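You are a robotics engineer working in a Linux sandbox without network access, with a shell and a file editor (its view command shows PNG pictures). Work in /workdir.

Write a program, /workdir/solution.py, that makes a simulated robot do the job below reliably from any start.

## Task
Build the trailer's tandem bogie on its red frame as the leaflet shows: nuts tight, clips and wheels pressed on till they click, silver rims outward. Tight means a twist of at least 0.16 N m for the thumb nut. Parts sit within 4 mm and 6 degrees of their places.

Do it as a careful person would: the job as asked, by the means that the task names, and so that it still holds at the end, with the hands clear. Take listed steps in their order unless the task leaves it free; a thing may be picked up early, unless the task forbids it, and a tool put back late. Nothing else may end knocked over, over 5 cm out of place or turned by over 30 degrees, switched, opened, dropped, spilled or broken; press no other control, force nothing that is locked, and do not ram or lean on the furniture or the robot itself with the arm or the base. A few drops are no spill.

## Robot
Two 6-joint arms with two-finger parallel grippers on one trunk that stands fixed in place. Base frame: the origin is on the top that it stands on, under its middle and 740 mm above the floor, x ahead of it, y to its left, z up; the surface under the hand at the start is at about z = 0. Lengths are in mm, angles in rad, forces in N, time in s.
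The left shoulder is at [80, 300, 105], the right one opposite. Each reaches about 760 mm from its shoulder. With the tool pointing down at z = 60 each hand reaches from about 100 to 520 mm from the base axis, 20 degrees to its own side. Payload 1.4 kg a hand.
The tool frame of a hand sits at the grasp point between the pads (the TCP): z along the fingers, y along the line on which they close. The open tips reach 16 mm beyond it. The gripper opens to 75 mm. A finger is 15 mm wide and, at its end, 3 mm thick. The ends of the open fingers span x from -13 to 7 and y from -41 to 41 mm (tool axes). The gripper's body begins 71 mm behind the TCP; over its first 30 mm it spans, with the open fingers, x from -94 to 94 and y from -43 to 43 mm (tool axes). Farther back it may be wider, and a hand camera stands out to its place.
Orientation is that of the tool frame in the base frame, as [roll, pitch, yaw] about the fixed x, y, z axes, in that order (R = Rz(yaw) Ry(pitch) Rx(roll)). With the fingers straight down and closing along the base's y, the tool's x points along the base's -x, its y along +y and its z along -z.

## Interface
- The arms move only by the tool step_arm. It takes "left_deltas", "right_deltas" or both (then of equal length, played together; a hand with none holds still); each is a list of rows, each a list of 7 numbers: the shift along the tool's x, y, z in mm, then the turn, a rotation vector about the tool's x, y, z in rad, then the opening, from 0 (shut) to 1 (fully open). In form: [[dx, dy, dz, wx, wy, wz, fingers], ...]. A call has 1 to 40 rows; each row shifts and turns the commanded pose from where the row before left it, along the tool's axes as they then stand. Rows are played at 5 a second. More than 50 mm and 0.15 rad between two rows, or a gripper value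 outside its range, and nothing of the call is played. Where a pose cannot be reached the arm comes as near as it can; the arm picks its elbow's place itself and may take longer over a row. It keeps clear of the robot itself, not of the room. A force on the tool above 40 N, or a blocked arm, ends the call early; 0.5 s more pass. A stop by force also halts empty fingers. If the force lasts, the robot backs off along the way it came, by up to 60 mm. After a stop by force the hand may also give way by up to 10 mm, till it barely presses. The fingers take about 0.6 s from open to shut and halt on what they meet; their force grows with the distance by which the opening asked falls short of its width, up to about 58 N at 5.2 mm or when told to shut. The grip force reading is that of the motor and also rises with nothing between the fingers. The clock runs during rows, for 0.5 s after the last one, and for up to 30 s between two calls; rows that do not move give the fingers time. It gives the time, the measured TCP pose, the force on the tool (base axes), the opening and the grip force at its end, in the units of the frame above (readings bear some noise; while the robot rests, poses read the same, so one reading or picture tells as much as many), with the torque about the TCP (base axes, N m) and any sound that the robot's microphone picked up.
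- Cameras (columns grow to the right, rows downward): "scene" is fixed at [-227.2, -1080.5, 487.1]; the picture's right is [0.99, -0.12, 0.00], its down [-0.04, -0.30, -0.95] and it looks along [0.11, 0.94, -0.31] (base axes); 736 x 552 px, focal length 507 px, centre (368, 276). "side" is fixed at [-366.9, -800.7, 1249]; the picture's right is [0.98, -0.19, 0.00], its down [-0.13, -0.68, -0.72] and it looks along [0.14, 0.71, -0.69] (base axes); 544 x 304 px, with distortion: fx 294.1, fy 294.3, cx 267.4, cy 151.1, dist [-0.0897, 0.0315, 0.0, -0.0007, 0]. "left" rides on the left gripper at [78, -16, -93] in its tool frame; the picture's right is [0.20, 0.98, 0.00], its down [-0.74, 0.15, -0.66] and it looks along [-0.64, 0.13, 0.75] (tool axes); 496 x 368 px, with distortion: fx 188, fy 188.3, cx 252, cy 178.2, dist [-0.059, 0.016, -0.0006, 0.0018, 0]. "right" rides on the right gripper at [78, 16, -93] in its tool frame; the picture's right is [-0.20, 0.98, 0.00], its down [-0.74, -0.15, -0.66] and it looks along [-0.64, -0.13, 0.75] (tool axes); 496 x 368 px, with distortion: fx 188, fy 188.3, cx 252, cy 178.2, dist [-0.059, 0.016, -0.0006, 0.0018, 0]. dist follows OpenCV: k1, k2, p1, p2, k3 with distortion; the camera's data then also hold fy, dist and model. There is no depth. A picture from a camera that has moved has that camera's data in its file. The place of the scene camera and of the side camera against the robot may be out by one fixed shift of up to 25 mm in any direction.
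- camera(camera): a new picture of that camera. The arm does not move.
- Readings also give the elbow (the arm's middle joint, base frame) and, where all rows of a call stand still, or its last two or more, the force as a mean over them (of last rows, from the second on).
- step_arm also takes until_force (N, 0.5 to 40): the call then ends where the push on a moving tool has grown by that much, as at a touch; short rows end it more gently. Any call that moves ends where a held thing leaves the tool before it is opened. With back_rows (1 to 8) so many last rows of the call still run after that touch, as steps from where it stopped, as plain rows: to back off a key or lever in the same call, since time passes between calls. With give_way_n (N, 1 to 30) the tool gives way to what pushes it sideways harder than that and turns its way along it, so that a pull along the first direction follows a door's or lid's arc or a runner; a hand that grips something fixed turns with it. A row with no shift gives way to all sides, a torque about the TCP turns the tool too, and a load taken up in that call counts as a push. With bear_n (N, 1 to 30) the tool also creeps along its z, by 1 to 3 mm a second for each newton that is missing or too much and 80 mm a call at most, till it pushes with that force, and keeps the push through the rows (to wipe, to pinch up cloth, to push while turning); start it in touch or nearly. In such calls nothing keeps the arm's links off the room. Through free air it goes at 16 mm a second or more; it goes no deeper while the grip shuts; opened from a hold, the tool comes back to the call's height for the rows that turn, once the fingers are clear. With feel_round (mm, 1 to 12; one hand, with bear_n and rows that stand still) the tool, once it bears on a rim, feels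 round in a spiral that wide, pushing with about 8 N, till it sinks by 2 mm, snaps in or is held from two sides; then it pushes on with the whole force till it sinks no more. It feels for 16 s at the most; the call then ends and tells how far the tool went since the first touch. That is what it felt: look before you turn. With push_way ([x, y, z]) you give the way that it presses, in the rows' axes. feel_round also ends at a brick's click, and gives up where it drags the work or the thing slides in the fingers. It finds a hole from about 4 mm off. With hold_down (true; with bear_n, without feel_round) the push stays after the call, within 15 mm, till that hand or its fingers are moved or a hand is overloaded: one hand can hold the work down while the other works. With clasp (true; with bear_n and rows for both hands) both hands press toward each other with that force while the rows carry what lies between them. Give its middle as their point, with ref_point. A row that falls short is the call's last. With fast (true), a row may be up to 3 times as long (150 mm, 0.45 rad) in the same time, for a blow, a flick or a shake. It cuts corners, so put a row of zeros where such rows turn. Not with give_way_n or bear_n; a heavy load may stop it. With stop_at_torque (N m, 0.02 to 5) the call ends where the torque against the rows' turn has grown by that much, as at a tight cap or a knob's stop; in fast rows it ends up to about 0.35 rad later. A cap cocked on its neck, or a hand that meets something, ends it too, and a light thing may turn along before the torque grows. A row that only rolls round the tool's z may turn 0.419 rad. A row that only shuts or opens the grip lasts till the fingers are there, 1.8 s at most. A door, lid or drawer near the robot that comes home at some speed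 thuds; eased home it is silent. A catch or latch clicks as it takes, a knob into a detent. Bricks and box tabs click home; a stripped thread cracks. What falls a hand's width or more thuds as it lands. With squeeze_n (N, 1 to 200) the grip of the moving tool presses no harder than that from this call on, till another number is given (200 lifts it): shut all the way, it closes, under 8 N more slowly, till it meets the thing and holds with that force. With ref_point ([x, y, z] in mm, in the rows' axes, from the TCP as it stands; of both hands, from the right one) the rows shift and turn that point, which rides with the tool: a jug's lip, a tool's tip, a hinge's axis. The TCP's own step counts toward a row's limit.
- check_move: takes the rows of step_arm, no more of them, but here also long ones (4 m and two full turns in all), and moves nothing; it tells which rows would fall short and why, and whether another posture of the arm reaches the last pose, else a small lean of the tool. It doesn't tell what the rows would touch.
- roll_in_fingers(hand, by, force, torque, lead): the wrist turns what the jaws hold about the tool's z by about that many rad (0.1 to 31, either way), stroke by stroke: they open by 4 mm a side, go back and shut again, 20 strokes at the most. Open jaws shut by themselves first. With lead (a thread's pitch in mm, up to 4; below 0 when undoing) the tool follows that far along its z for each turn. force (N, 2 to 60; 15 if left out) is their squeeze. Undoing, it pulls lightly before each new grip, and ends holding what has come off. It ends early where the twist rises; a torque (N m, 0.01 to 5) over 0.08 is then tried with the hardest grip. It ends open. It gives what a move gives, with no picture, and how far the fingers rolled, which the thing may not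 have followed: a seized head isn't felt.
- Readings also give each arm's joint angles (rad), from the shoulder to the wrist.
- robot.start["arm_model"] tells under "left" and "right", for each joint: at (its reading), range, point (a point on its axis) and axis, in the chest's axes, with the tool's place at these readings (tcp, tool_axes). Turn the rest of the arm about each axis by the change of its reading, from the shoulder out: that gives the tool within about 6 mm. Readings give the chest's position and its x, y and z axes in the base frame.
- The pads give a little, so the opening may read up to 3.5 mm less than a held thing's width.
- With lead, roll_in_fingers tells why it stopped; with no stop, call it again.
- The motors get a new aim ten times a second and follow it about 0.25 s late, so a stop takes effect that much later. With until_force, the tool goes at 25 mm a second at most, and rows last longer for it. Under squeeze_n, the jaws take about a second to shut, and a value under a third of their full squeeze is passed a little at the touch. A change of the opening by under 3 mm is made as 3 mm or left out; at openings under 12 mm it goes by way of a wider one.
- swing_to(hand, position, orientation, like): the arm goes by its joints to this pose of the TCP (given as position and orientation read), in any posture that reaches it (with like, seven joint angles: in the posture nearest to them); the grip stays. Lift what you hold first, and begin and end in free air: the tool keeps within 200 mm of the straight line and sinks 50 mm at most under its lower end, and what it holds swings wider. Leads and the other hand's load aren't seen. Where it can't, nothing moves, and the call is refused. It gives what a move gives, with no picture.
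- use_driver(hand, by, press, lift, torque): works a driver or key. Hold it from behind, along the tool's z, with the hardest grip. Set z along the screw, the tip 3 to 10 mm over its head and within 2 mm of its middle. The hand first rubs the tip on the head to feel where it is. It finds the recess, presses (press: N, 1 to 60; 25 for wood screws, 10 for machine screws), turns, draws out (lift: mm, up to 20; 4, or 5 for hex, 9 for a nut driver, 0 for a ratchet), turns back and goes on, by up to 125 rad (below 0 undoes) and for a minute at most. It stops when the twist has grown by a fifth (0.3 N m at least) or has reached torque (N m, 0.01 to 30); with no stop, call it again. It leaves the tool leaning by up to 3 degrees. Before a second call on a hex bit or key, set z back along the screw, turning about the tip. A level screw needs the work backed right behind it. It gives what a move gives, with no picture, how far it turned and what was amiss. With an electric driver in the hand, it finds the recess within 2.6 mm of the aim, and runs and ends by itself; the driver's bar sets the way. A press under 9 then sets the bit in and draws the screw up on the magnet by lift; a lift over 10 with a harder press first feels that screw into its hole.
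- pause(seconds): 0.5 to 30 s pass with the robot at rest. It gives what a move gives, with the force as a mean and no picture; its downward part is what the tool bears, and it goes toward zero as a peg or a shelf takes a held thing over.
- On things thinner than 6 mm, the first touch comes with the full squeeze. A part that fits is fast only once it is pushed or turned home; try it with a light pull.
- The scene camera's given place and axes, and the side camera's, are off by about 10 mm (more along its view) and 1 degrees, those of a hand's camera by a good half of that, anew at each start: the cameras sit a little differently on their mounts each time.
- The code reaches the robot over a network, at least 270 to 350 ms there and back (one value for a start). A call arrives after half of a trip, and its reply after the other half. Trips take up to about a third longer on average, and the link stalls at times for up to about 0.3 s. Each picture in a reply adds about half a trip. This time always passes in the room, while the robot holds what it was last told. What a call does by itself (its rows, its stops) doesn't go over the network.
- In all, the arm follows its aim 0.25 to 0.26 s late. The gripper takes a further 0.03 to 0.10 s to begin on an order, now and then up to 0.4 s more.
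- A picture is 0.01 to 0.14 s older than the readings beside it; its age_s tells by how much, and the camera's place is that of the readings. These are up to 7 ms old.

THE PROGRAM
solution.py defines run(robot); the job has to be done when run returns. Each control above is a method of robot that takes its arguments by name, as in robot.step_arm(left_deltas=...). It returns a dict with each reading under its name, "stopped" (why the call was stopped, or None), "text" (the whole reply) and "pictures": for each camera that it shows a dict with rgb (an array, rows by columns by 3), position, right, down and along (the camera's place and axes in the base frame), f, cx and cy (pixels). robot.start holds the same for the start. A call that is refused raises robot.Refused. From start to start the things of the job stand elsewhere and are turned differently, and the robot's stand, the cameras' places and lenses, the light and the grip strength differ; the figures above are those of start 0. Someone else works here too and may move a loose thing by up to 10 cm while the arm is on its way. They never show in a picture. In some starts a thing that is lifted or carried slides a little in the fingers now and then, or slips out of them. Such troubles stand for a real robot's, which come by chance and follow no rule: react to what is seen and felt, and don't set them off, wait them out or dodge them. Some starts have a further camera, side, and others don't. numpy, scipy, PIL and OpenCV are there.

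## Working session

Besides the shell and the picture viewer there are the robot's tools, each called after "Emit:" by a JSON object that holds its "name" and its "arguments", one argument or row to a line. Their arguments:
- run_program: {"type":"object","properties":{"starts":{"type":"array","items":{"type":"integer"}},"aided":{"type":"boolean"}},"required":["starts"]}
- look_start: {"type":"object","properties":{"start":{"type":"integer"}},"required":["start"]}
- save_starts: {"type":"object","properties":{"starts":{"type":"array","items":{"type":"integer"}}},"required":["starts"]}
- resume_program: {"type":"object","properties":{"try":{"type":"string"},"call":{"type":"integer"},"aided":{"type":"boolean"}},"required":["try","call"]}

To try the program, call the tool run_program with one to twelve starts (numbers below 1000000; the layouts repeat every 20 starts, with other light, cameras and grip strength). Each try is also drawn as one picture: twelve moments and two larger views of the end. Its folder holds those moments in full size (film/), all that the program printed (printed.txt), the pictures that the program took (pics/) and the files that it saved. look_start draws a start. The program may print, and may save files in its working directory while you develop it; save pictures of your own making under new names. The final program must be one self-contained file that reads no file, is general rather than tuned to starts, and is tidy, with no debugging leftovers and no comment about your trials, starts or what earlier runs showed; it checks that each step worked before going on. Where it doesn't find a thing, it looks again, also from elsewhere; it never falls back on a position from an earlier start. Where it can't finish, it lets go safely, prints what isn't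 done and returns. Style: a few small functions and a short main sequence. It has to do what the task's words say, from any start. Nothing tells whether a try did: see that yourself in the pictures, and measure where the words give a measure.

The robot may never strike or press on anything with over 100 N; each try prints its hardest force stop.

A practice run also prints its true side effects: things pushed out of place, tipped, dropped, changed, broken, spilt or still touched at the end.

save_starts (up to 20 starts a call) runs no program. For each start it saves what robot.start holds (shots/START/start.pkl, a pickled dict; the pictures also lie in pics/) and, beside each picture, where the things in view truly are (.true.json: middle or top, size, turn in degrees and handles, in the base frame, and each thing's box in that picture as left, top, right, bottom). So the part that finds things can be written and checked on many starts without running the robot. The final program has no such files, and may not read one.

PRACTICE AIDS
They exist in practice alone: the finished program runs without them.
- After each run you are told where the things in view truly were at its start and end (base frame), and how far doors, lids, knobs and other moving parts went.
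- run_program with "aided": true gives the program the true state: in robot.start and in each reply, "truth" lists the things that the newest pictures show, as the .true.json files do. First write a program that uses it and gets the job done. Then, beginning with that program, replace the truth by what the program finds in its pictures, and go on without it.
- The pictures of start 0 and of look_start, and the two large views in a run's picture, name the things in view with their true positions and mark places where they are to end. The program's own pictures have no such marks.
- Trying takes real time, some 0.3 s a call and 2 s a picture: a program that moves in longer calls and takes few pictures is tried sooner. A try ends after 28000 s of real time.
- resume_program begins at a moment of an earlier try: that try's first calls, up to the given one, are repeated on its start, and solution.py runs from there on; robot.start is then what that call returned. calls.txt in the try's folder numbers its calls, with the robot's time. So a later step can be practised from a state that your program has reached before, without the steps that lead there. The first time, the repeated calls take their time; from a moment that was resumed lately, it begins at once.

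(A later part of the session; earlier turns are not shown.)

```bash
cd /workdir/src; cat j_steps*
```

```text
# ---------------------------------------------------------------- looking, picking, mounting

def look_round(bench, arm, point, radius, sides):
    """Pictures of a place from about these sides."""
    bench.use(arm)
    views = []
    for side in sides:
        tool = viewpoint(bench, arm, point, radius, unit(Z + side), views)
        with shunning(bench, arm, tool):
            arm.travel(bench.room(), tool, None if arm.part else WIDEST)
        views.append(arm.look())
    return views


@contextmanager
def shunning(bench, arm, tool):
    """Keeps the arm away, from now on, from a pose at which a step goes wrong."""
    try:
        yield
    except Trouble:
        bench.shunned.append((arm, tool))
        raise


def lose(bench, part):
    """Gives up what was known of a part's place."""
    bench.parts.remove(part)
    bench.last_seen = place(part.pose) * [1, 1, 0] if part.quality >= SURE else None
    for arm in bench.arms:
        arm.part = None if arm.part is part else arm.part
    raise Trouble(f"the {part.kind.name} isn't where it was")


def dismiss(bench, part):
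    """Takes what looked like a part for something else."""
    bench.mistaken.append((WASHER.shape, part.pose))
    lose(bench, part)


def search(bench, kind):
    """Looks for a missing part: round where it was last seen, or else over the whole table."""
    point, bench.last_seen = bench.last_seen, None
    if point is not None:
        views = look_round(bench, bench.nearest_arm(point), point, 140, (.5 * Y, -.5 * Y, -.5 * X, .5 * X))
    else:
        views, bench.standard = [], max(bench.standard - .025, .42)
        for arm in bench.arms:
            bench.use(arm)
            for q in mirrored(arm, shaken(4)):
                with suppress(Trouble):
                    arm.travel(bench.room(), arm.tool(q), 0)
                views.append(arm.look())
    bench.search(kind, views, True)
    bench.forget([(kind.shape, part.pose) for part in bench.loose(kind)])
    log("searched", kind.name, [(show(part.pose), round(part.quality, 2)) for part in bench.loose(kind)])  #D
    if point is None and not bench.loose(kind):
        bench.mistaken = []


def inspect(bench, arm, part):
    """Takes a part's pose from close by."""
    kind, point = part.kind, place(part.pose)
    side = unit(part.pose[:3, 2 if kind is WHEEL else 0] * [1, 1, 0] + .01 * Y) * (1.3 if kind is WHEEL else .8)
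    inward = np.cross(Z, side) * np.sign(np.cross(side, Z) @ point)
    sides = (side, -side, inward) if kind.shape.radius < 20 else (side, -side)
    views, screens = look_round(bench, arm, point, kind.shape.radius, sides), bench.near(point, part)
    found = refit(part, views, screens)
    log("inspect", kind.name, arm.side, show(found.pose), round(found.quality, 2), place(found.pose) - point)  #D
    at_seat = bench.seat_under(found) is not None
    as_expected = part.quality >= SURE and length(place(found.pose) - point) < 8
    least = .3 if as_expected else .42 if at_seat or kind is WHEEL else bench.standard
    if not distinct([found], [] if at_seat else bench.things(part), least):
        dismiss(bench, part)
    part.pose = turned_to(kind, found.pose, part.pose[:3, 2])
    if kind is WHEEL:
        turn_silver_up(part, views, screens)
        if part.silver < .4:
            turn_silver_up(part, look_round(bench, arm, point, 90, (3 * side, -3 * side)), screens)
    part.quality = max(part.quality, found.quality)
    part.seen_by.append(arm)


def pick(bench, arm, part, tool, grasp):
    """Grips a loose part."""
    kind, grip, screens = part.kind, inv(part.pose) @ tool, bench.near(place(part.pose), part)
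    hover = shift(max(apply(part.pose, kind.shape.corners)[:, 2].max() + 28 - tool[2, 3], 25) * Z) @ tool
    arm.travel(bench.room(), hover, grasp.width + CLEARANCE)
    arm.settle(hover, 2)
    for view in views_of(place(part.pose), [arm.look()], screens, 1):
        doubt = doubts((1.5, 1.5, .6), (.5, .5, .1 if kind.round and abs(part.pose[2, 2]) > .9 else 2))
        T, quality = presence(kind.shape, part.pose, [view], screens, doubt)
        log("hover", kind.name, round(quality, 2), difference(T, part.pose)[:3], difference(T, part.pose)[3:] / DEG, show(tool))  #D
        if quality > .3:
            part.pose, tool = T, T @ grip
        elif not part.tries:
            part.tries = 1
            raise Trouble(f"the {kind.name} has moved")
    left = arm.creep(tool, -Z, 7)
    if left > kind.play[0]:
        raise Trouble("the fingers met something")
    arm.settle(shift(max(left, 0) * Z) @ tool, 1.2, 3)
    planned = inv(grip @ shift(PAD) @ turn(X, -grasp.slant) @ shift(-PAD))
    held = nudge(planned, difference(inv(arm.pose) @ part.pose, inv(grip)) * [1, 0, 1, 0, 1, 0])
    arm.grip(0)
    log("gripped", round(left, 1), arm.opening, difference(held, planned)[:3])  #D
    if not grasp.width - (9 if grasp.slant else 4) < arm.opening < grasp.width + 1.5:
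        if kind is AXLE and grasp.width < arm.opening < 15:
            part.pose, part.seen_by = part.pose @ turn(Z, 30 * DEG), [arm]
        arm.grip(grasp.width + CLEARANCE)
        raise Trouble(f"the grip on the {kind.name} is wrong")
    arm.part, arm.held, arm.taken, arm.grasp = part, held, held, grasp
    part.tries, part.quality = 0, 1
    bench.homes.append((kind, part.pose))


def ease_off(bench, arm):
    """Draws a nut, clip or wheel that was gripped on its seat off gently; one that holds on stays there."""
    part, kind, seat = arm.part, arm.part.kind, bench.seat_under(arm.part)
    if kind in FASTENINGS and seat is not None:
        out = unit(entry(kind, bench.frame @ kind.seats[seat]))
        if not arm.draws(arm.pose, out, 36 if kind is WHEEL else 7):
            bench.put(let_go(bench, arm), seat, kind is not NUT)
            suspect_next(bench)
            raise Trouble(f"the {kind.name} holds")


def fetch(bench, kind):
    """Picks up the next part of a kind; returns the arm that holds it."""
    while bench.loose(kind):
        part, arm, tool, grasp = choose_pick(bench, kind)
        if tool is None:
            part.tries += 1
            if part.tries > 2:
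                dismiss(bench, part)
        elif arm in part.seen_by:
            bench.use(arm)
            part.seen_by = []
            with shunning(bench, arm, tool):
                pick(bench, arm, part, tool, grasp)
            ease_off(bench, arm)
            return arm
        inspect(bench, arm, part)
    raise Trouble(f"no {kind.name} is to be seen")


def seek_frame(bench, arm):
    """Takes the frame's pose anew, from several sides."""
    views = look_round(bench, arm, place(bench.frame), 170, (.5 * Y, -.5 * Y, -.5 * X))
    bogie, rough = bench.bogie(), find_frame(views)
    starts = [bench.frame, rough if rough[:3, 0] @ bench.frame[:3, 0] > 0 else rough @ turn(Z, np.pi)]
    starts += [climb(bogie, T, views, doubts((8, 8, 2), (2, 2, 4))) for T in starts]
    fits = [refine([(bogie, view) for view in views], T, doubts((9, 9, .5), (.2, .2, 4)), lying(*T[:2, 3], heading(T[:, 0])),
                   (7, 5, 4, 3, 2, 2), load_of(arm)) for T in starts]
    T, share, _ = max(fits, key=lambda fit: fit[1])
    log("sought", [round(fit[1], 2) for fit in fits], difference(T, bench.frame)[:3], difference(T, bench.frame)[3:] / DEG)  #D
    if share > .35:
        bench.frame_sought = bench.step
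        if length(difference(T, bench.frame) / doubts((4, 4, 20), (20, 20, 1.5))) > 1:
            bench.move_frame(lying(*T[:2, 3], heading(T[:, 0])))


def load_of(arm):
    return [(arm.part.kind.shape, arm.pose @ arm.held)] if arm.part else []


def locate_frame(bench, arm, view):
    """The frame's pose as this picture has it; where that is in doubt, the frame is sought anew."""
    sightings, doubt = [(bench.bogie(), view)], doubts((3, 3, 1.2), (.3, .3, 1.5))
    screens = load_of(arm) + [(p.kind.shape, p.pose) for p in bench.parts if not p.checked and p is not arm.part
                              and length(place(p.pose) - place(bench.frame)) < 230]
    T, share, _ = refine(sightings, bench.frame, doubt, None, (6, 4, 3, 2), screens)
    if share < .62:
        starts = [T, *nudge(bench.frame, box((-6, 0, 6), (-6, 0, 6)) @ np.eye(6)[:2])]
        T, share = best_fit(sightings, starts, doubt, bench.frame, screens, .006)
    move = difference(T, bench.frame) * [1, 1, 0, 0, 0, 1]
    log("frame", round(share, 2), difference(T, bench.frame)[:3], difference(T, bench.frame)[3:] / DEG)  #D
    if share < .43 + .17 * ramp(length(move / doubts(1, .5)), 4, 8) and bench.step > bench.frame_sought + 1:
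        seek_frame(bench, arm)
        raise Trouble("the frame may have moved")
    bench.move_frame(nudge(bench.frame, move * .7 * ramp(share, .5, .65)))
    return T if share > .4 else bench.frame


def reach_in(bench, arm, grip, opening, play=4):
    """Lowers the hand to a tool pose that is given from the frame; returns the frame's pose as the hand sees it."""
    bench.use(arm)
    over = shift(max(88 - grip[2, 3], 24) * Z)
    with shunning(bench, arm, bench.frame @ grip):
        arm.travel(bench.room(), over @ bench.frame @ grip, opening)
        frame = locate_frame(bench, arm, arm.look())
        arm.settle(over @ frame @ grip)
        if arm.creep(frame @ grip, -Z, 5) > play:
            raise Trouble("the fingers met something")
    return frame


def make_room(bench):
    """Drags the bare frame a little way, if the wheels would have no room where it stands."""
    site = choose_site(bench)
    if site is not None:
        arm, grip = choose_hold(bench, site)
        reach_in(bench, arm, grip, 28)
        arm.grip(0)
        grip = inv(bench.frame) @ arm.pose
        left = arm.creep(site @ grip, unit(place(site @ grip) - place(arm.pose)), 8)
        arm.relax()
        T = arm.pose @ inv(grip)
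        log("dragged", round(left, 1), arm.opening, arm.force, difference(T, site)[:3], difference(T, site)[3:] / DEG)  #D
        bench.move_frame(lying(*T[:2, 3], heading(T[:, 0])))
        arm.grip(28)
        seek_frame(bench, arm)


def measure_load(arm, view):
    """Takes from a picture how the part sits in the fingers; a small one's distance counts in full once it has slid."""
    shape, own, near = arm.part.kind.shape, copy(view), np.arange(-6, 7, 3)
    own.pose = arm.mount
    swing, toll = .6 if shape is AXLE.shape else 3, .012 if shape is WHEEL.shape else .02
    starts = [climb(shape, arm.held, [own], doubts((3, .2, 2), (.1, 2.3 * swing, .1)))]
    starts += list(shift(box(near, [0], near)) @ arm.held)
    T, share = best_fit([(shape, own)], starts, doubts((3, .3, 3), (.5, swing, .5)), arm.held, toll=toll)
    log("load", round(share, 2), difference(T, arm.held)[:3], difference(T, arm.held)[3:] / DEG, arm.opening)  #D
    slide, sight = place(T) - place(arm.taken), unit(place(T) - place(arm.mount))
    trust = max(ramp(shape.radius, 0, 45), ramp(length(np.cross(slide, sight)), 1.5, 3))
    arm.held = shift((trust - 1) * (slide @ sight) * sight) @ T


def check_load(bench, arm, gone=False):
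    """Notices when the part has left the fingers."""
    if arm.part and (gone or arm.opening < 4):
        arm.part.pose = arm.pose @ arm.held
        lose(bench, arm.part)


def let_go(bench, arm):
    part, arm.part = arm.part, None
    arm.relax()
    part.pose = arm.pose @ arm.held
    arm.grip(arm.grasp.width + CLEARANCE)
    return part


def lay_down(bench, arm):
    """Lets go just above the table, where the part comes to rest."""
    part = let_go(bench, arm)
    part.pose = levelled(part.kind, part.pose)
    arm.rise(bench.room())


def set_down(bench, arm, tool):
    """Lays the held part on the table, to be gripped anew."""
    kind, hover = arm.part.kind, shift(25 * Z) @ tool
    arm.travel(bench.room(), hover)
    check_load(bench, arm)
    measure_load(arm, arm.look())
    arm.settle(hover, 2)
    lowest = min(bottom(kind.shape, tool @ arm.held), apply(tool, finger_points(arm.grasp.width + CLEARANCE))[:, 2].min())
    arm.creep(shift(-(lowest + 1) * Z) @ tool, -Z, 4)
    lay_down(bench, arm)


def lies_flat(part):
    return part.kind is WHEEL and abs(part.pose[2, 2]) > .75


def stand_up(bench, wheel):
    """Stands a flat wheel on its tread. It is too wide to be gripped, but wedges between the open fingers."""
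    arm, tool, tipping = choose_tipping(bench, wheel)
    bench.use(arm)
    wheel.seen_by = []
    with shunning(bench, arm, tool):
        arm.travel(bench.room(), shift(35 * Z) @ tool, WIDEST)
        arm.settle(shift(35 * Z) @ tool, 1.5)
        if arm.creep(tool, -Z, 7) > 5:
            raise Trouble("the fingers met something")
        arm.settle(tool, 1.2, 3)
        arm.creep(tool @ shift(13 * X), tool[:3, 0], 3)
        arm.grip(0, 12)
        log("wedged", arm.opening)  #D
        arm.part, arm.held, arm.grasp = wheel, inv(tool @ shift(9 * X)) @ wheel.pose, Grip(WIDEST, False, 0)
        arm.taken, wheel.bound = arm.held, bench.free_seats(WHEEL)[0]
        arm.travel(bench.room(), tipping[0])
        check_load(bench, arm)
    arm.follow(arm.solved(tipping[1:]))
    lay_down(bench, arm)


def line_up(bench, arm, goal, away):
    """Holds the part off its goal on the frame, by pictures of both; returns the tool pose for the goal."""
    tool = bench.frame @ goal @ inv(arm.held)
    for _ in range(3):
        arm.settle(shift(away) @ tool, 1.5)
        check_load(bench, arm)
        view = arm.look()
        measure_load(arm, view)
        tool, before = locate_frame(bench, arm, view) @ goal @ inv(arm.held), tool
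        if length(place(tool) - place(before)) < 4:
            break
    return tool


FEELS = dict.fromkeys(KINDS, [(0, 2.2, -2.2), (0, 4.4, -4.4, 2j, -2j), (0, 3 + 2j, 3 - 2j, -3 + 2j, -3 - 2j, 6.6, -6.6)])
FEELS[CLIP] = [(0, 1 + 1.3j, 1 - 1.3j), (0, 2, 2.6j, -2.6j), (0, 2 + 2j, 2 - 2j, -2, 4j, -4j)]
FEELS[AXLE] = [(0, 2j, -2j), (0, 2, -2, 2 + 2j, 2 - 2j), (0, -2 + 2j, -2 - 2j, 4, -4)]


def feeling_ways(bench, arm, goal):
    """The two nudges by which the held part feels for its seat: along the line of sight, and across it.

    But a clip, which must keep its place along the axle, goes inward, and an axle turns by degrees."""
    kind, pose = arm.part.kind, bench.frame @ goal
    out, sight = unit(entry(kind, pose)), place(pose) - place(pose @ inv(arm.held) @ arm.mount)
    along = {CLIP: -goal[0, 3] * bench.frame[:3, 0], AXLE: pose[:3, 2], WHEEL: -sight}.get(kind, sight)
    across = unit(np.cross(along, out))
    return np.r_[0 * Z, DEG * Z] if kind is AXLE else np.r_[np.cross(out, across), 0 * Z], np.r_[across, 0 * Z]


def lead_in(bench, arm, seat, tool):
    """Brings the held part on to its seat as far as it goes without force, feeling for the way if need be."""
    kind, goal = arm.part.kind, inv(bench.frame) @ tool @ arm.held
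    raised = length(place(goal) - place(kind.seats[seat]))
    out, reach = unit(entry(kind, bench.frame @ goal)), kind.entry - raised
    arm.travel(bench.room(), shift(out * reach) @ tool)
    axle = bare_axle(bench, seat) if kind is CLIP else None
    if axle and not sits(bench, axle, axle.pose, arm.look(), 0):
        check_seated(bench, axle, 0)
        arm.travel(bench.room(), shift(out * reach) @ tool)
    for offsets in FEELS[kind]:
        tool, back = line_up(bench, arm, goal, out * reach), reach
        first, second = feeling_ways(bench, arm, goal)
        for offset in offsets:
            aimed = nudge(tool @ arm.held, offset.real * first + offset.imag * second) @ inv(arm.held)
            arm.settle(shift(out * back) @ aimed)
            left = arm.creep(aimed, -out, 3)
            if kind is AXLE and left > kind.play[1]:
                log("stuck", round(left, 1)); arm.look()  #D
                arm.press(-12 * Z, PAD)
                left = arm.creep(aimed, -out, 3)
            log("led in", kind.name, seat, offset, round(left + raised, 1), difference(arm.pose, aimed)[:3], arm.force, show(tool))  #D
            if left + raised < kind.play[1]:
                return
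            arm.relax()
            back = min(left + 6, reach)
            if not arm.draws(aimed, out, back):
                log("caught")  #D
                return
        arm.creep(shift(out * reach) @ tool, out, 6)
    arm.grasp = arm.grasp._replace(mounts=False)
    raise Trouble(f"the {kind.name} doesn't go on")


def deliver(bench, arm):
    """Takes the held part to its seat, or to a stop on the way."""
    seat, tool = choose_drop(bench, arm)
    with shunning(bench, arm, tool):
        if seat is None:
            return set_down(bench, arm, tool)
        arm.sounds = ""
        lead_in(bench, arm, seat, tool)
    bench.put(let_go(bench, arm), seat, "snap" in arm.sounds)


# ---------------------------------------------------------------- fastening and checking

def meets_twist(arm, path, torque):
    """Turns the hand along a path; returns whether a twist of that much stopped it."""
    try:
        arm.follow(path, stop_at_torque=torque)
    except Trouble as trouble:
        if "torque" not in str(trouble):
            raise
        return True
    return False


def screw(bench, nut):
    """Turns a nut down its stud, stroke by stroke, and at last slowly with a hard grip; returns whether it is tight.

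    A nut that turns without end is upside down."""
    arm, tools = choose_stroke(bench, nut)
    grips, down, wide = inv(bench.frame) @ shift(2 * Z) @ tools, False, NUT.widths[0] + CLEARANCE
    for stroke in range(8 * 48 // len(tools) + 2):
        if stroke % 4 == 0:
            tools = reach_in(bench, arm, grips[0], wide) @ grips
        path = arm.solved(tools)
        arm.settle(tools[0], 1.2, 3)
        arm.grip(0, 200 if down else 20)
        if arm.opening < 18:
            arm.grip(wide)
            return False
        slowly = np.linspace(path[:-1], path[1:], 4, axis=1)[:6, 1:].reshape(-1, 6)
        opening, start = arm.opening, arm.pose  #D
        stopped = meets_twist(arm, slowly, .3) if down else meets_twist(arm, path[1:], .15)
        log("stroke", down, stopped, round(length(untwist(inv(start) @ arm.pose)[3:]) / DEG), opening, arm.opening, arm.torque, arm.force, difference(arm.pose @ shift(PAD), start @ shift(PAD))[:3])  #D
        arm.relax()
        arm.grip(wide)
        if down and stopped:
            return True
        down = stopped
        arm.follow(path[length(path - arm.q).argmin()::-1])
    nut.seat, nut.pose = None, nut.pose @ FLIP
    return False


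def press(bench, clip):
    """Presses a clip home with the shut fingertips, harder and harder; returns whether it clicked.

    One that doesn't click sits off its place, and has to be put on anew."""
    arm, grip = choose_press(bench, clip)
    arm.sounds = ""
    tool = reach_in(bench, arm, shift(-5 * Z) @ grip, 0, 10) @ shift(-5 * Z) @ grip
    for force in (22, 28, 33, 37, 44):
        if "snap" not in arm.sounds and length(difference(arm.pose @ shift(TIP), tool @ shift(TIP))[:3]) < 8:
            log("press", force, difference(arm.pose @ shift(TIP), tool @ shift(TIP))[:3], arm.force)  #D
            with suppress(Trouble):
                arm.press(-force * Z, TIP)
    log("pressed", difference(arm.pose @ shift(TIP), tool @ shift(TIP))[:3], arm.sounds)  #D
    if "snap" in arm.sounds:
        bench.suspects = []
    else:
        clip.seat = None
    return "snap" in arm.sounds


def pinch(bench, wheel):
    """Presses a wheel home between the fingers, against the spring; returns whether it clicked.

    One that fails twice may be the wrong way round, and has to come off."""
    arm, grip = choose_pinch(bench, wheel)
    arm.sounds = ""
    reach_in(bench, arm, grip, WIDEST)
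    for squeeze in (25, 25, 35, 35, 45, 45, 200, 200):
        if "snap" not in arm.sounds:
            arm.grip(0, squeeze)
            log("pinched", squeeze, arm.opening, arm.sounds)  #D
    arm.grip(WIDEST)
    if "snap" not in arm.sounds and wheel.tries > 1:
        wheel.seat, wheel.silver, wheel.tries = None, 0, 0
    return "snap" in arm.sounds


FASTENINGS = {NUT: screw, CLIP: press, WHEEL: pinch}


def sits(bench, part, seat, view, slack):
    """Whether a picture shows a part within some slack of its seat, rather than farther out or elsewhere."""
    kind, screens = part.kind, bench.near(place(seat), part)
    poses = shift(np.outer([*range(0, slack + 1, 3), slack + 6], unit(entry(kind, seat)))) @ seat
    *within, (_, beyond) = fits = [presence(kind.shape, T, [view], screens, doubts(1.5, 1.5)) for T in poses]
    log("SEATED", kind.name, part.seat, *[(round(float(q), 2), difference(T, seat)[:3].round().tolist()) for T, q in fits])  #D
    return any(quality > max(.48 if kind in (WASHER, CLIP) else .34, beyond - .06) and length(difference(T, expected) / doubts((5, 5, 3.5), 6)) < 1
               for (T, quality), expected in zip(within, poses))


def check_seated(bench, part, slack):
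    """Looks whether a part sits on its seat, in doubt from two more sides; if not, it is loose."""
    arm, kind = bench.busy, part.kind
    arm.rise(bench.room())
    for side in (None, .7 * bench.frame[:3, 0], -.7 * bench.frame[:3, 0]):
        view = arm.look() if side is None else look_round(bench, arm, place(part.pose), kind.shape.radius, [side])[0]
        if sits(bench, part, locate_frame(bench, arm, view) @ kind.seats[part.seat], view, slack):
            return
    if not part.fast:
        part.seat, part.checked = None, False
        raise Trouble(f"the {kind.name} isn't on its seat")


def bare_axle(bench, seat):
    """The axle under a clip's seat, unless its other clip holds it already."""
    held = any(part.kind is CLIP and part.fast and part.seat % 2 == seat % 2 for part in bench.parts)
    return None if held else next(part for part in bench.parts if part.kind is AXLE and part.seat == seat % 2)


def secure(bench, part):
    """Fastens a part that has been put on, if need be, and checks it."""
    fasten = FASTENINGS.get(part.kind)
    if fasten and not part.fast and part.tries < 4:
        if part.tries:
            check_seated(bench, part, 6)
        part.tries += 1
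        part.fast = fasten(bench, part)
        if not part.fast:
            raise Trouble(f"the {part.kind.name} isn't fast")
    check_seated(bench, part, 0)
    part.checked = True


# ---------------------------------------------------------------- the job

def advance(bench, kind):
    """Takes the next step with the parts of a kind."""
    if bench.busy and bench.busy.part:
        return deliver(bench, bench.busy)
    for part in sorted(bench.parts, key=lambda part: KINDS.index(part.kind)):
        if part.seat is not None and not part.checked:
            return secure(bench, part)
    if bench.last_seen is not None or not bench.loose(kind):
        search(bench, kind)
    for wheel in filter(lies_flat, bench.loose(kind)):
        if wheel.tries < 6:
            wheel.tries += bool(wheel.seen_by)
            return stand_up(bench, wheel) if wheel.seen_by else inspect(bench, bench.nearest_arm(place(wheel.pose)), wheel)
    deliver(bench, fetch(bench, kind))


def recover(bench, arm, trouble):
    """Takes the strain off an arm after a step has gone wrong, and lifts it clear."""
    with suppress(Trouble):
        arm.relax()
        check_load(bench, arm, "left the tool" in str(trouble))
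    with suppress(Trouble):
        if not arm.part and arm.fingers < arm.opening - 2:
            arm.grip(arm.opening + CLEARANCE)
        arm.rise(bench.room())


def suspect_next(bench):
    """Has the next of the clips that may have popped pressed home again."""
    if bench.suspects:
        clip = bench.suspects.pop(0)
        clip.fast, clip.checked, clip.tries = False, False, 1
        log("POPPED", clip.seat)  #D


def heed_pop(bench, arm, clips):
    """After a pop, the clips are suspect, the nearest to the hand first."""
    point, arm.popped = arm.popped, None
    if point is not None:
        bench.suspects = sorted(clips, key=lambda clip: length(place(clip.pose) - point))
        suspect_next(bench)


def attempt(bench, step, *arguments):
    """Takes a step; returns whether it worked."""
    bench.step += 1
    clips = [part for part in bench.parts if part.kind is CLIP and part.fast]
    checkpoint(bench, (bench.unfinished() or [WHEEL])[0])  #D
    try:
        step(bench, *arguments)
        return True
    except Exception as trouble:
        log("TROUBLE", trouble, *([] if isinstance(trouble, Trouble) else ["CRASH", traceback.format_exc()]))  #D
        if isinstance(trouble, NoRoom):
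            bench.trim()
        if bench.busy:
            recover(bench, bench.busy, trouble)
        troubled()  #D
        return False
    finally:
        for arm in bench.arms:
            heed_pop(bench, arm, clips)


def check_rims(bench):
    """Looks at the wheels from both sides of the bogie; one that shows its dark side doesn't count as done."""
    for wheels in WHEEL.seats.reshape(2, 2, 4, 4):
        T = bench.frame @ wheels.mean(0)
        view = look_round(bench, bench.nearest_arm(place(T)), place(T), 130, [3 * T[:3, 2]])[0]
        for part in bench.parts:
            if part.kind is WHEEL and part.checked and part.pose[:3, 2] @ T[:3, 2] > 0:
                log("rim", part.seat, round(shine(part.pose, view, []), 2))  #D
                part.fast = part.fast and shine(part.pose, view, []) > -.2


def withdraw(bench):
    """Lays down what is still held, and parks the arms."""
    arm = bench.busy
    if arm and arm.part:
        arm.grasp = arm.grasp._replace(mounts=False)
        deliver(bench, arm)
    bench.use(None)


def build(bench):
    any(attempt(bench, make_room) for _ in range(3))
    while bench.unfinished() and bench.step < 130:
        attempt(bench, advance, bench.unfinished()[0])
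    attempt(bench, check_rims)
    any(attempt(bench, withdraw) for _ in range(5))


def run(robot):
    bench = Bench(robot)
    if any(attempt(bench, Bench.look_over) for _ in range(3)):
        build(bench)
    undone = bench.unfinished() + [part.kind for part in bench.parts if part.kind in FASTENINGS and not part.fast]
    print("Not done: " + ", ".join(kind.name + "s" for kind in KINDS if kind in undone) if undone else "The bogie is built.")
```

```bash
cd /workdir/src; cat a_geometry* g_motion* h_bench*
```

```text
"""Builds the trailer's tandem bogie: springs, washers, thumb nuts, axles, clips, wheels.

Both hand cameras survey the table and calibrate the arms on the red frame. Every part is
found by fitting its shape to pictures, gripped in a way that both its pick and its seat allow
(by way of a free spot on the table if need be), put on, and checked in a picture.
Lengths are in mm, angles in rad; a pose is a 4 x 4 matrix, and most functions take stacks.
"""
import itertools
from collections import namedtuple
from contextlib import contextmanager, suppress
from copy import copy
from functools import cache

import cv2
import numpy as np
from scipy.ndimage import gaussian_filter1d
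from scipy.optimize import least_squares, linear_sum_assignment
from scipy.spatial import ConvexHull
from scipy.spatial.transform import Rotation

RNG = np.random.default_rng(0)
DEG = np.pi / 180
X, Y, Z = np.eye(3)


class Trouble(Exception):
    """A step didn't work."""


class NoRoom(Trouble):
    """No pose of the hand will do for a step."""


class Short(Trouble):
    """The arm couldn't go all the way."""


# ---------------------------------------------------------------- poses and kinematics

def shift(p):
    p = np.asarray(p, float)
    T = np.zeros(p.shape[:-1] + (4, 4)) + np.eye(4)
    T[..., :3, 3] = p
    return T


def twist(x):
    """The pose of a shift and a rotation vector, given as six numbers."""
    x = np.asarray(x, float)
    T = shift(x[..., :3])
    T[..., :3, :3] = Rotation.from_rotvec(x[..., 3:].reshape(-1, 3)).as_matrix().reshape(x.shape[:-1] + (3, 3))
    return T


def untwist(T):
    w = Rotation.from_matrix(T[..., :3, :3].reshape(-1, 3, 3)).as_rotvec()
    return np.concatenate([T[..., :3, 3], w.reshape(T.shape[:-2] + (3,))], -1)


def turn(axis, angle):
    """The turn about X, Y or Z."""
    k = int(np.argmax(axis))
    i, j = (k + 1) % 3, (k + 2) % 3
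    T = np.zeros(np.shape(angle) + (4, 4)) + np.eye(4)
    T[..., i, i] = T[..., j, j] = np.cos(angle)
    T[..., j, i] = np.sin(angle)
    T[..., i, j] = -T[..., j, i]
    return T


def inv(T):
    out = np.zeros(T.shape) + np.eye(4)
    out[..., :3, :3] = T[..., :3, :3].swapaxes(-1, -2)
    out[..., :3, 3:] = -out[..., :3, :3] @ T[..., :3, 3:]
    return out


def apply(T, points):
    return np.asarray(points, T.dtype) @ T[..., :3, :3].swapaxes(-1, -2) + T[..., None, :3, 3]


def place(T):
    return T[..., :3, 3]


def lying(x, y, yaw, z=0):
    return shift(np.stack(np.broadcast_arrays(x, y, z), -1)) @ turn(Z, yaw)


def heading(v):
    return np.arctan2(v[1], v[0])


def nudge(T, x):
    """A pose shifted, and turned about its own origin, by six numbers in the outer frame's axes."""
    return shift(place(T)) @ twist(x) @ shift(-place(T)) @ T


def difference(A, B):
    """The nudge that takes the pose B to A."""
    return np.concatenate([place(A) - place(B), untwist(A @ inv(B))[..., 3:]], -1)


def doubts(shifts, degrees):
    """The sizes of a nudge's six numbers."""
    return np.r_[np.broadcast_to(shifts, 3), np.broadcast_to(degrees, 3) * DEG]


def length(v):
    return np.linalg.norm(v, axis=-1)


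def unit(v):
    return v / (length(v)[..., None] + 1e-12)


def to_segment(points, a, b):
    along = (((points - a) * (b - a)).sum(-1) / ((b - a) ** 2).sum(-1)).clip(0, 1)
    return length(points - a - along[..., None] * (b - a))


JOINT_AXES = Z, Y, Y, Y, X, Z
LINKS = shift([[0, 0, 0], [20, 0, 0], [0, 0, 264], [-60, 0, 245], [0, 0, 74], [0, 0, 0]])
TOOL = shift([44, 0, 166.3])
LOWER = np.array([-2.5, -1.536, .4, -1.536, -1.536, -2.059])
UPPER = np.array([2.5, 2.059, 3.054, 1.536, 1.536, 2.059])


def chain(q):
    """The poses of the six joints and of the tool, from the shoulder."""
    poses = [np.eye(4)]
    for k, axis in enumerate(JOINT_AXES):
        poses.append(poses[-1] @ LINKS[k] @ turn(axis, q[..., k]))
    return poses[1:] + [poses[-1] @ TOOL]


def forward(q):
    return chain(q)[-1]


def inverse(T):
    """The joint angles for a tool pose given from the shoulder; beyond their limits where it is out of reach."""
    wrist = place(T @ inv(TOOL))
    pan = np.arctan2(wrist[..., 1], wrist[..., 0])
    M = turn(Z, -pan) @ T
    roll, pitch = -np.arcsin(np.clip(M[..., 1, 2], -1, 1)), np.arctan2(M[..., 0, 2], M[..., 2, 2]) % (2 * np.pi)
    M = turn(X, -roll) @ turn(Y, -pitch) @ M
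    out, up = length(wrist[..., :2]) - 20 - 74 * np.sin(pitch), wrist[..., 2] - 74 * np.cos(pitch)
    upper, fore = 264, np.hypot(60, 245)
    cosine = (out ** 2 + up ** 2 - upper ** 2 - fore ** 2) / (2 * upper * fore)
    bend = np.arccos(np.clip(cosine, -1, 1))
    lift = np.arctan2(out, up) - np.arctan2(fore * np.sin(bend), upper + fore * np.cos(bend))
    elbow = bend + np.arctan2(60, 245)
    return np.stack([pan, lift, elbow, pitch - lift - elbow, roll, np.arctan2(M[..., 1, 0], M[..., 0, 0])], -1)


def leeway(q):
    """How far the joints are from their nearest limit; negative where out of reach."""
    return np.minimum(q - LOWER, UPPER - q).min(-1)
# ---------------------------------------------------------------- moving

STIFFNESS = np.array([80, 80, 80, 10, 10, 10]) * 1000
PLAY = np.array([.25, .72, .6, .5, .47, .36]) * DEG
PARKED = np.array([[60, -300, 0], [40, -230, 360]])
POLE = (0 * Z, np.array([-84, 0, 400]), 43), (0 * Z, 42 * Z, 78)
HAND_CORNERS = np.array([(x, y * s, z) for x, y, z in ((-77, 44, -68), (-2, 51, -76), (0, 43, 0), (-44, 0, -172))
                         for s in (-1, 1)])
RISES = np.array([0, 2, 6, 12, 20, 30, 45, 60, 80, 100, 125])


def subdivided(path):
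    """The joint angles along a path, near enough to one another for a row each."""
    out = [path[:1]]
    for a, b in zip(path, path[1:]):
        poses = forward(np.linspace(a, b, 9))
        steps = 8 * untwist(inv(poses[:-1]) @ poses[1:])
        rows = max(length(steps[:, :3]).max() / 35, length(steps[:, 3:]).max() / .14, abs(b - a).max() / .14)
        out.append(np.linspace(a, b, int(rows) + 2)[1:])
    return np.concatenate(out)


class Arm(Mechanism):
    """One arm of the robot. Friction leaves each joint behind its aim, so the aim leads by the joint's play."""

    def __init__(self, robot, side):
        super().__init__(side)
        self.robot, self.fingers, self.sounds, self.play = robot, WIDEST, "", PLAY
        self.part = self.held = self.taken = self.grasp = self.popped = None
        self.note(robot.start)
        self.aim = self.read

    @property
    def pose(self):
        return self.tool(self.q)

    def note(self, reply):
        self.read, self.q = self.read_joints(reply)
        self.opening, self.force, self.torque = (reply[f"{self.side}_{key}"] for key in ("opening", "force", "wrist_torque"))
        self.listen(reply)

    def listen(self, reply):
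        """Gathers the sounds; a pop that isn't from pulling at a clip is noted with the hand's place."""
        heard = str(reply.get("heard", ""))
        self.sounds += heard
        if "pop" in heard and not (self.part and self.part.kind is CLIP):
            self.popped = place(self.pose)

    def command(self, aims, **options):
        """Takes the motors' aim through these joint angles."""
        aims = np.clip(aims, LOWER + .015, UPPER - .015)
        poses = forward(subdivided(np.array([self.aim, *aims])))
        rows = np.c_[untwist(inv(poses[:-1]) @ poses[1:]), np.full(len(poses) - 1, self.fingers / WIDEST)]
        for k in range(0, len(rows), 40):
            try:
                reply = self.robot.step_arm(**{self.side + "_deltas": rows[k:k + 40].tolist()}, **options)
            except self.robot.Refused as refusal:
                raise Trouble(refusal)
            self.note(reply)
            if reply["stopped"] or "out of reach" in reply["text"] or "now the measured" in reply["text"]:
                self.aim_here(reply)
                raise Trouble(reply["stopped"]) if reply["stopped"] else Short("the arm fell short")
        self.aim = aims[-1]

    def aim_here(self, reply):
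        """After a stop the motors' aim isn't known, so it is set to where the arm stands."""
        self.aim = self.read
        position, orientation, like = (reply[f"{self.side}_{key}"] for key in ("position", "orientation", "joint angles"))
        with suppress(self.robot.Refused):
            self.note(self.robot.swing_to(hand=self.side, position=position, orientation=orientation, like=like))
        log("resync", difference(forward(self.read), forward(self.aim))[:3], leeway(self.read) / DEG)  #D

    def wake(self):
        """A stop of the other arm changes this one's aim too, so it is set anew after a rest."""
        reply = self.robot.pause(seconds=.5)
        self.note(reply)
        log("wake", self.side, difference(forward(self.read), forward(self.aim))[:3])  #D
        self.aim_here(reply)

    def follow(self, path, **options):
        """Takes the joints through these angles, and learns their play from those that end on the move."""
        lead, aims = self.aim - self.read, []
        for before, q in zip([self.q, *path], path):
            way = np.sign(q - before)
            sag = lead - lead.clip(-1.3 * self.play, 1.3 * self.play)
            moving = sag + way * np.maximum(way * (lead - sag), .75 * self.play)
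            lead = np.where(abs(q - before) > .07 * DEG, moving, sag + .7 * (lead - sag))
            aims.append(q + self.read - self.q + lead)
        raw = self.aim, self.read  #D
        self.command(aims, **options)
        log("raw", self.side, len(path), *[(v / DEG).round(3).tolist() for v in (*raw, self.aim, self.read, path[-1] - self.q)], level=5)  #D
        play = (way * (self.aim - self.read)).clip(0, 3 * PLAY)
        self.play = self.play + .08 * (play - self.play) * (way * (self.q - before) > .6 * DEG)
        log("play", self.side, (self.play / DEG).round(2).tolist(), np.where(way * (self.q - before) > .6 * DEG, way * (self.aim - self.read) / DEG, np.nan).round(2).tolist(), way, level=4)  #D

    def relax(self):
        """Stops pressing."""
        self.command(np.linspace(self.aim, self.read, 4)[1:])

    def grip(self, opening, squeeze=200):
        self.fingers = min(opening, WIDEST)
        self.command([self.aim], squeeze_n=squeeze)

    def look(self):
        reply = self.robot.camera(camera=self.side)
        self.listen(reply)
        keep_picture(self, reply)  #D
        return View(self, reply["pictures"][self.side], self.q, self.opening)

    def solved(self, T):
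        q = self.joints(T)
        if (leeway(q) < 0).any():
            raise Trouble("a pose is out of reach")
        return q

    def settle(self, T, within=.8, tries=6):
        """Corrects till the pads are where a tool pose puts them."""
        misses = [np.zeros(3)] * 2
        for _ in range(tries):
            miss = difference(self.pose @ shift(PAD), T @ shift(PAD))
            misses.append(miss[:3])
            if length(miss[:3]) < within and length(miss[3:]) < within * DEG:
                break
            gaps = misses[-3:] @ unit(miss[:3])
            if gaps.min() > max(8, .7 * gaps[0]):
                raise Trouble("the hand is held up")
            with suppress(Short):
                self.follow([self.solved(T)])
        log("settle", _, miss[:3], miss[3:] / DEG, level=2)  #D

    def creep(self, T, way, step):
        """Goes straight along a direction to a tool pose, by small steps till it stalls; returns what is left."""
        left, limit = [np.inf] * 3 + [(place(T) - place(self.pose)) @ way], min(way @ self.force, 0) - 17
        while left[-1] > .7 and left[-1] < left[-4] - 1 and way @ self.force > limit:
            with suppress(Short):
                self.follow([self.solved(shift(-way * max(left[-1] - step, 0)) @ T)])
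            left.append((place(T) - place(self.pose)) @ way)
            log("creep", round(left[-1], 1), difference(self.pose, T)[:3] + way * left[-1], self.force, level=3)  #D
        return left[-1]

    def draws(self, T, way, far):
        """Draws the hand gently back from a tool pose, along a way; returns whether it came, or is caught."""
        return any(self.creep(shift(way * (far + more)) @ T, way, 3 + more) <= 3 + more for more in (0, 5))

    def press(self, force, point):
        """Pushes with a point of the tool by a force that grows, stays a while and goes again."""
        rates = place((self.tool(self.q + np.eye(6) * 1e-4) - self.pose) @ shift(point)) * 1e4
        self.command(self.read + np.outer([.2, .4, .55, .7, .8, .9, 1, 1, 1, 1, .7, .4, .15, 0], rates @ force / STIFFNESS))

    def folding(self, q):
        """The cost of the hand's coming near its own arm, the parked one or the camera's pole, or over its shoulder."""
        poses = [self.base @ T for T in chain(q + self.errors[:6])]
        points = apply(poses[-1], np.r_[HAND_CORNERS, [place(self.mount) - 21 * Z]])
        shoulder, elbow = place(poses[1])[..., None, :], place(poses[2])[..., None, :]
        rods = [(shoulder, elbow, 66), (shoulder * [1, 1, 0], shoulder - 35 * Z, 87), (*PARKED * [1, self.sign, 1], 90), *POLE]
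        gap = np.min([to_segment(points, a, b) - radius for a, b, radius in rods], 0).min(-1)
        tucked = ramp(q[..., 2], 120 * DEG, 126 * DEG) * ramp(q[..., 3], 72 * DEG, 79 * DEG)
        outward = place(inv(poses[0]) @ poses[4])[..., 0]
        return ((12 - gap).clip(0) / 4) ** 2 + 8 * tucked + (130 - outward).clip(0)

    def strain(self, tools, rise=30):
        """What it costs to take these tool poses and to rise from them; infinite out of reach."""
        q = self.joints(tools)
        margin = np.minimum(leeway(q), leeway(self.joints(shift(rise * Z) @ tools)))
        cost = 4 * ramp(margin, 18 * DEG, 3 * DEG) ** 2 + 6 * (1 + tools[..., 2, 2]) + self.folding(q)
        return np.where(margin > 3 * DEG, cost + 4 * ramp(-self.sign * tools[..., 1, 3], 60, 260), np.inf)

    def extent(self):
        """Points on the hand and on what it holds, in the tool frame."""
        load = [apply(self.held, self.part.kind.shape.skin(150)[0])] if self.part else []
        return np.concatenate([finger_points(max(self.opening, self.fingers))[::2], BODY_POINTS, *load]).astype(np.float32)

    def riser(self, room, T):
        """The joint angles straight up from a tool pose, till the hand is clear or the arm reaches no higher."""
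        needed = 20 - above(room.berth, apply(T, self.extent())).min()
        q = self.joints(shift(RISES[:np.searchsorted(RISES, needed) + 1, None] * Z) @ T)
        return q[np.cumprod(leeway(q) > 2 * DEG) > 0]

    def route_costs(self, room, corners):
        """What it costs to go from corner to corner by the joints: for the length, and for coming near to things."""
        q = np.concatenate([np.linspace(corners[:, k], corners[:, k + 1], n, axis=1) for k, n in enumerate((9, 26, 9))], 1)
        points = apply(self.tool(q).astype(np.float32), self.extent())
        near, wide, berth = ((24 - above(heights, points).min(-1)).clip(0, 60) for heights in (room.near, room.wide, room.berth))
        risk = (near ** 2 + wide ** 2) / 20 + berth / 2 + 3 * self.folding(q)
        strides = length(np.diff(points[:, :, ::20], axis=1)).max(-1)
        return ((risk[:, 1:] + risk[:, :-1]) * strides).sum(1) / 400 + abs(np.diff(corners, axis=1)).sum((1, 2)) / 2

    def route(self, room, end):
        """A way by the joints, bent as far as the room asks."""
        corners = np.linspace(self.q, end, 7)[[0, 1, 5, 6]]
        upward = -abs(RNG.standard_normal((48, 2, 6))) * [0, 1, 1, 1, 0, 0]
        for bends in (upward, *RNG.standard_normal((4, 48, 2, 6)) * [[[[.6]]], [[[.4]]], [[[.3]]], [[[.2]]]]):
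            tries = corners + np.pad(bends * np.linspace(0, .5, 48)[:, None, None], ((0, 0), (1, 1), (0, 0)))
            tries[:, 1:3] = tries[:, 1:3].clip(LOWER + .06, UPPER - .06)
            corners = tries[self.route_costs(room, tries).argmin()]
        log("route", round(self.route_costs(room, corners[None])[0], 1), level=2)  #D
        return corners[1:]

    def rise(self, room):
        path = self.riser(room, self.pose)[1:]
        if len(path):
            self.follow(path)

    def travel(self, room, T, opening=None):
        """Goes straight up, over everything, and straight down to a tool pose."""
        self.solved(T)
        self.rise(room)
        self.fingers = self.fingers if opening is None else min(opening, WIDEST)
        down = np.r_[[self.joints(T)], self.riser(room, T)[1:]][::-1]
        self.follow([*self.route(room, down[0]), down[0], *down])
        log("arrived", round(length(place(self.pose) - place(T))), level=2)  #D
        if length(place(self.pose) - place(T)) > 28:
            raise Trouble("the hand is held up")
# ---------------------------------------------------------------- what is known of the table

SURVEY = np.array([[20, -20, 110, 80, -5, -10], [45, 25, 65, 75, 0, -80], [45, -15, 115, 80, 30, -110],
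                   [-20, -30, 120, 65, 0, -80], [-35, -5, 95, 80, 0, -85], [-25, 5, 90, 75, -10, 65],
                   [-40, -15, 85, 80, -45, 90], [-45, 5, 105, 80, -55, 100], [-15, 15, 90, 70, -45, 90],
                   [25, 0, 110, 55, -35, 100], [35, 20, 75, 75, -10, 100]]) * DEG
PARK = np.array([-70, -20, 112, 80, 0, 0]) * DEG


def mirrored(arm, q):
    """The right arm's joint angles as they are for this arm."""
    return q * [-arm.sign, 1, 1, 1, -arm.sign, -arm.sign]


def retire(arm):
    """Parks an arm that is high over the table."""
    with suppress(Trouble):
        arm.follow(mirrored(arm, np.array([SURVEY[0], PARK])))


def shaken(by):
    """The survey's joint angles, changed at random by up to some degrees."""
    return SURVEY + RNG.uniform(-by, by, SURVEY.shape) * [1, 0, 0, 0, 0, 1] * DEG


def survey(arm, angles):
    """Pictures of the arm's half of the table, the first three with open fingers."""
    views = []
    arm.wake()
    for k, q in enumerate(angles):
        arm.fingers = WIDEST * (1 if k < 3 else .5 if k < 4 else 0)
        with suppress(Trouble):
            arm.follow([mirrored(arm, q)])
        views.append(arm.look())
    retire(arm)
    return views


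class Bench:
    """The arms, the frame, the parts and the heights of everything else."""

    def __init__(self, robot):
        self.arms = Arm(robot, "left"), Arm(robot, "right")
        self.parts, self.homes, self.shunned, self.mistaken, self.suspects = [], [], [], [], []
        self.frame = self.terrain = self.busy = self.last_seen = None
        self.step, self.frame_sought, self.standard, self.margin = 0, -2, SURE, 6

    def look_over(self):
        retire(self.arms[1])
        self.take_in([view for arm in self.arms for view in survey(arm, shaken(4 * (self.step > 1)))])

    def take_in(self, views):
        """Calibrates the arms by the frame, then better by the parts as well, and finds everything."""
        for arm in self.arms:
            measure_fingers(arm, [view for view in views if view.arm is arm])
        self.frame, = calibrate(self.arms, views, [(FRAME, find_frame(views))], (doubts(20, 4), doubts(6, 1), doubts(0, 0)))
        self.take_stock(views, (AXLE, SPRING, CLIP, NUT))
        marks = self.things(*[part for part in self.parts if part.kind is WHEEL or part.quality < SURE])
        self.frame = calibrate(self.arms, views, marks, (doubts(3, 1), doubts(0, 0)))[0]
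        self.take_stock(views, 2 * (WHEEL, AXLE, SPRING, CLIP, NUT, WASHER))
        self.terrain = carve(views)
        self.forget(self.things())
        open_up(self.terrain)
        cradles = [(CRADLE, lying(*wheel.pose[:2, 3], heading(wheel.pose[:, 2]))) for wheel in self.loose(WHEEL)]
        self.terrain = np.maximum(self.terrain, stamp(cradles))
        for part in self.parts:  #D
            log("found", part.kind.name, show(part.pose), round(part.quality, 2), round(part.silver, 2))  #D

    def take_stock(self, views, kinds):
        """Finds the cradled wheels, and then the parts of some kinds."""
        self.parts = []
        for pair in find_parts(PAIR, views, self.things(), 2):
            middle = shift(CRADLE_FLOOR * Z) @ levelled(PAIR, pair.pose)
            self.parts += [Part(WHEEL, middle @ shift(z * Z), pair.quality + .1) for z in CRADLED]
            log("pair", show(pair.pose), round(pair.quality, 2))  #D
        for kind in kinds:
            self.search(kind, views)

    def forget(self, things):
        """Takes known things and their shadows out of the terrain."""
        for shape, T in things:
            shadow = widened(stamp([(shape, T)]), 20 if shape is WHEEL.shape else 14 if shape is FRAME else 7)
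            self.terrain[(shadow > 0) & np.isin(self.terrain, LEVELS)] = 0

    def trim(self):
        """Gives up a little of the margin that tall things have in the terrain."""
        if self.margin:
            self.terrain = np.where(self.terrain > 40, cv2.erode(self.terrain, np.ones((5, 5))), self.terrain)
            self.margin -= 2

    def things(self, *but):
        carried = [arm.part for arm in self.arms] + list(but)
        return [(FRAME, self.frame)] + [(part.kind.shape, part.pose) for part in self.parts if part not in carried]

    def room(self, *but):
        return Room(self.terrain, self.things(*but))

    def near(self, point, but=None):
        """The known things that may hide something near a point."""
        return [(shape, T) for shape, T in self.things(but) if length(place(T) - point) < shape.radius + 90]

    def bogie(self):
        """The frame with the parts that are known to sit on it."""
        return Assembly([(FRAME, SAME)] + [(p.kind.shape, p.kind.seats[p.seat]) for p in self.parts if p.checked])

    def unfinished(self):
        return [kind for kind in KINDS if sum(p.kind is kind and p.checked for p in self.parts) < len(kind.seats)]

    def loose(self, kind):
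        return [part for part in self.parts if part.kind is kind and part.seat is None]

    def free_seats(self, kind):
        return [k for k in range(len(kind.seats)) if not any(p.kind is kind and p.seat == k for p in self.parts)]

    def seat_under(self, part):
        """The free seat that a loose part lies on, if any."""
        kind, bounds = part.kind, (9, 9, 32) if part.kind is WHEEL else 20
        offsets = place(inv(self.frame @ kind.seats) @ part.pose)
        return next((k for k in self.free_seats(kind) if length(offsets[k] / bounds) < 1), None)

    def search(self, kind, views, fallen=False):
        """Adds as many of the missing parts of a kind as the views show; surer ones oust doubtful ones.

        A fallen part may lie on the bogie, or be back where it was taken from."""
        doubtful = [part for part in self.parts if part.quality < SURE]
        wanted = len(kind.seats) - sum(part.kind is kind and part not in doubtful for part in self.parts)
        perches = [(FRAME, self.frame)] if fallen else []
        found = find_parts(kind, views, self.things(*doubtful) + self.mistaken, wanted, perches) if wanted else []
        if fallen:
            seats = [] if self.loose(kind) else self.frame @ kind.seats[self.free_seats(kind)]
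            found += self.look_at(kind, [*seats, *(T for other, T in self.homes if other is kind)], views)
        for part in found:
            part.pose = turned_to(kind, part.pose, Z)
        kept = distinct(found + doubtful, [], 0)
        spare = [part for part in kept if part.kind is kind][wanted:]
        self.parts = [part for part in self.parts if part not in doubtful] + [part for part in kept if part not in spare]
        for part in self.loose(WHEEL):
            if not part.silver:
                turn_silver_up(part, views, self.near(place(part.pose), part))

    def look_at(self, kind, poses, views):
        """The parts of a kind that are in about these poses."""
        found = []
        for T in poses:
            seeing = views_of(place(T), views, [], 6)
            found += [refit(Part(kind, T), seeing, self.near(place(T)))] if len(seeing) > 1 else []
            log("likely", kind.name, show(T), len(seeing), [(show(p.pose), round(p.quality, 2)) for p in found[-1:]])  #D
            found = [part for part in found if part.quality > SURE and part.pose[2, 3] > T[2, 3] - 8]
        return distinct(found, [(part.kind.shape, part.pose) for part in self.parts if part.kind is kind], 0)

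    def nearest_arm(self, point):
        return min(self.arms, key=lambda arm: length(place(arm.base) - point))

    def use(self, arm):
        """Parks the other arm."""
        if arm is self.busy:
            return
        if self.busy:
            room = self.room()
            self.busy.rise(room)
            self.busy.follow(self.busy.route(room, mirrored(self.busy, PARK)))
        if arm:
            arm.wake()
        self.busy = arm

    def put(self, part, seat, fast):
        part.seat, part.pose, part.tries, part.fast = seat, self.frame @ part.kind.seats[seat], 0, fast

    def move_frame(self, T):
        self.frame = T
        for part in self.parts:
            if part.seat is not None:
                part.pose = T @ part.kind.seats[part.seat]
```

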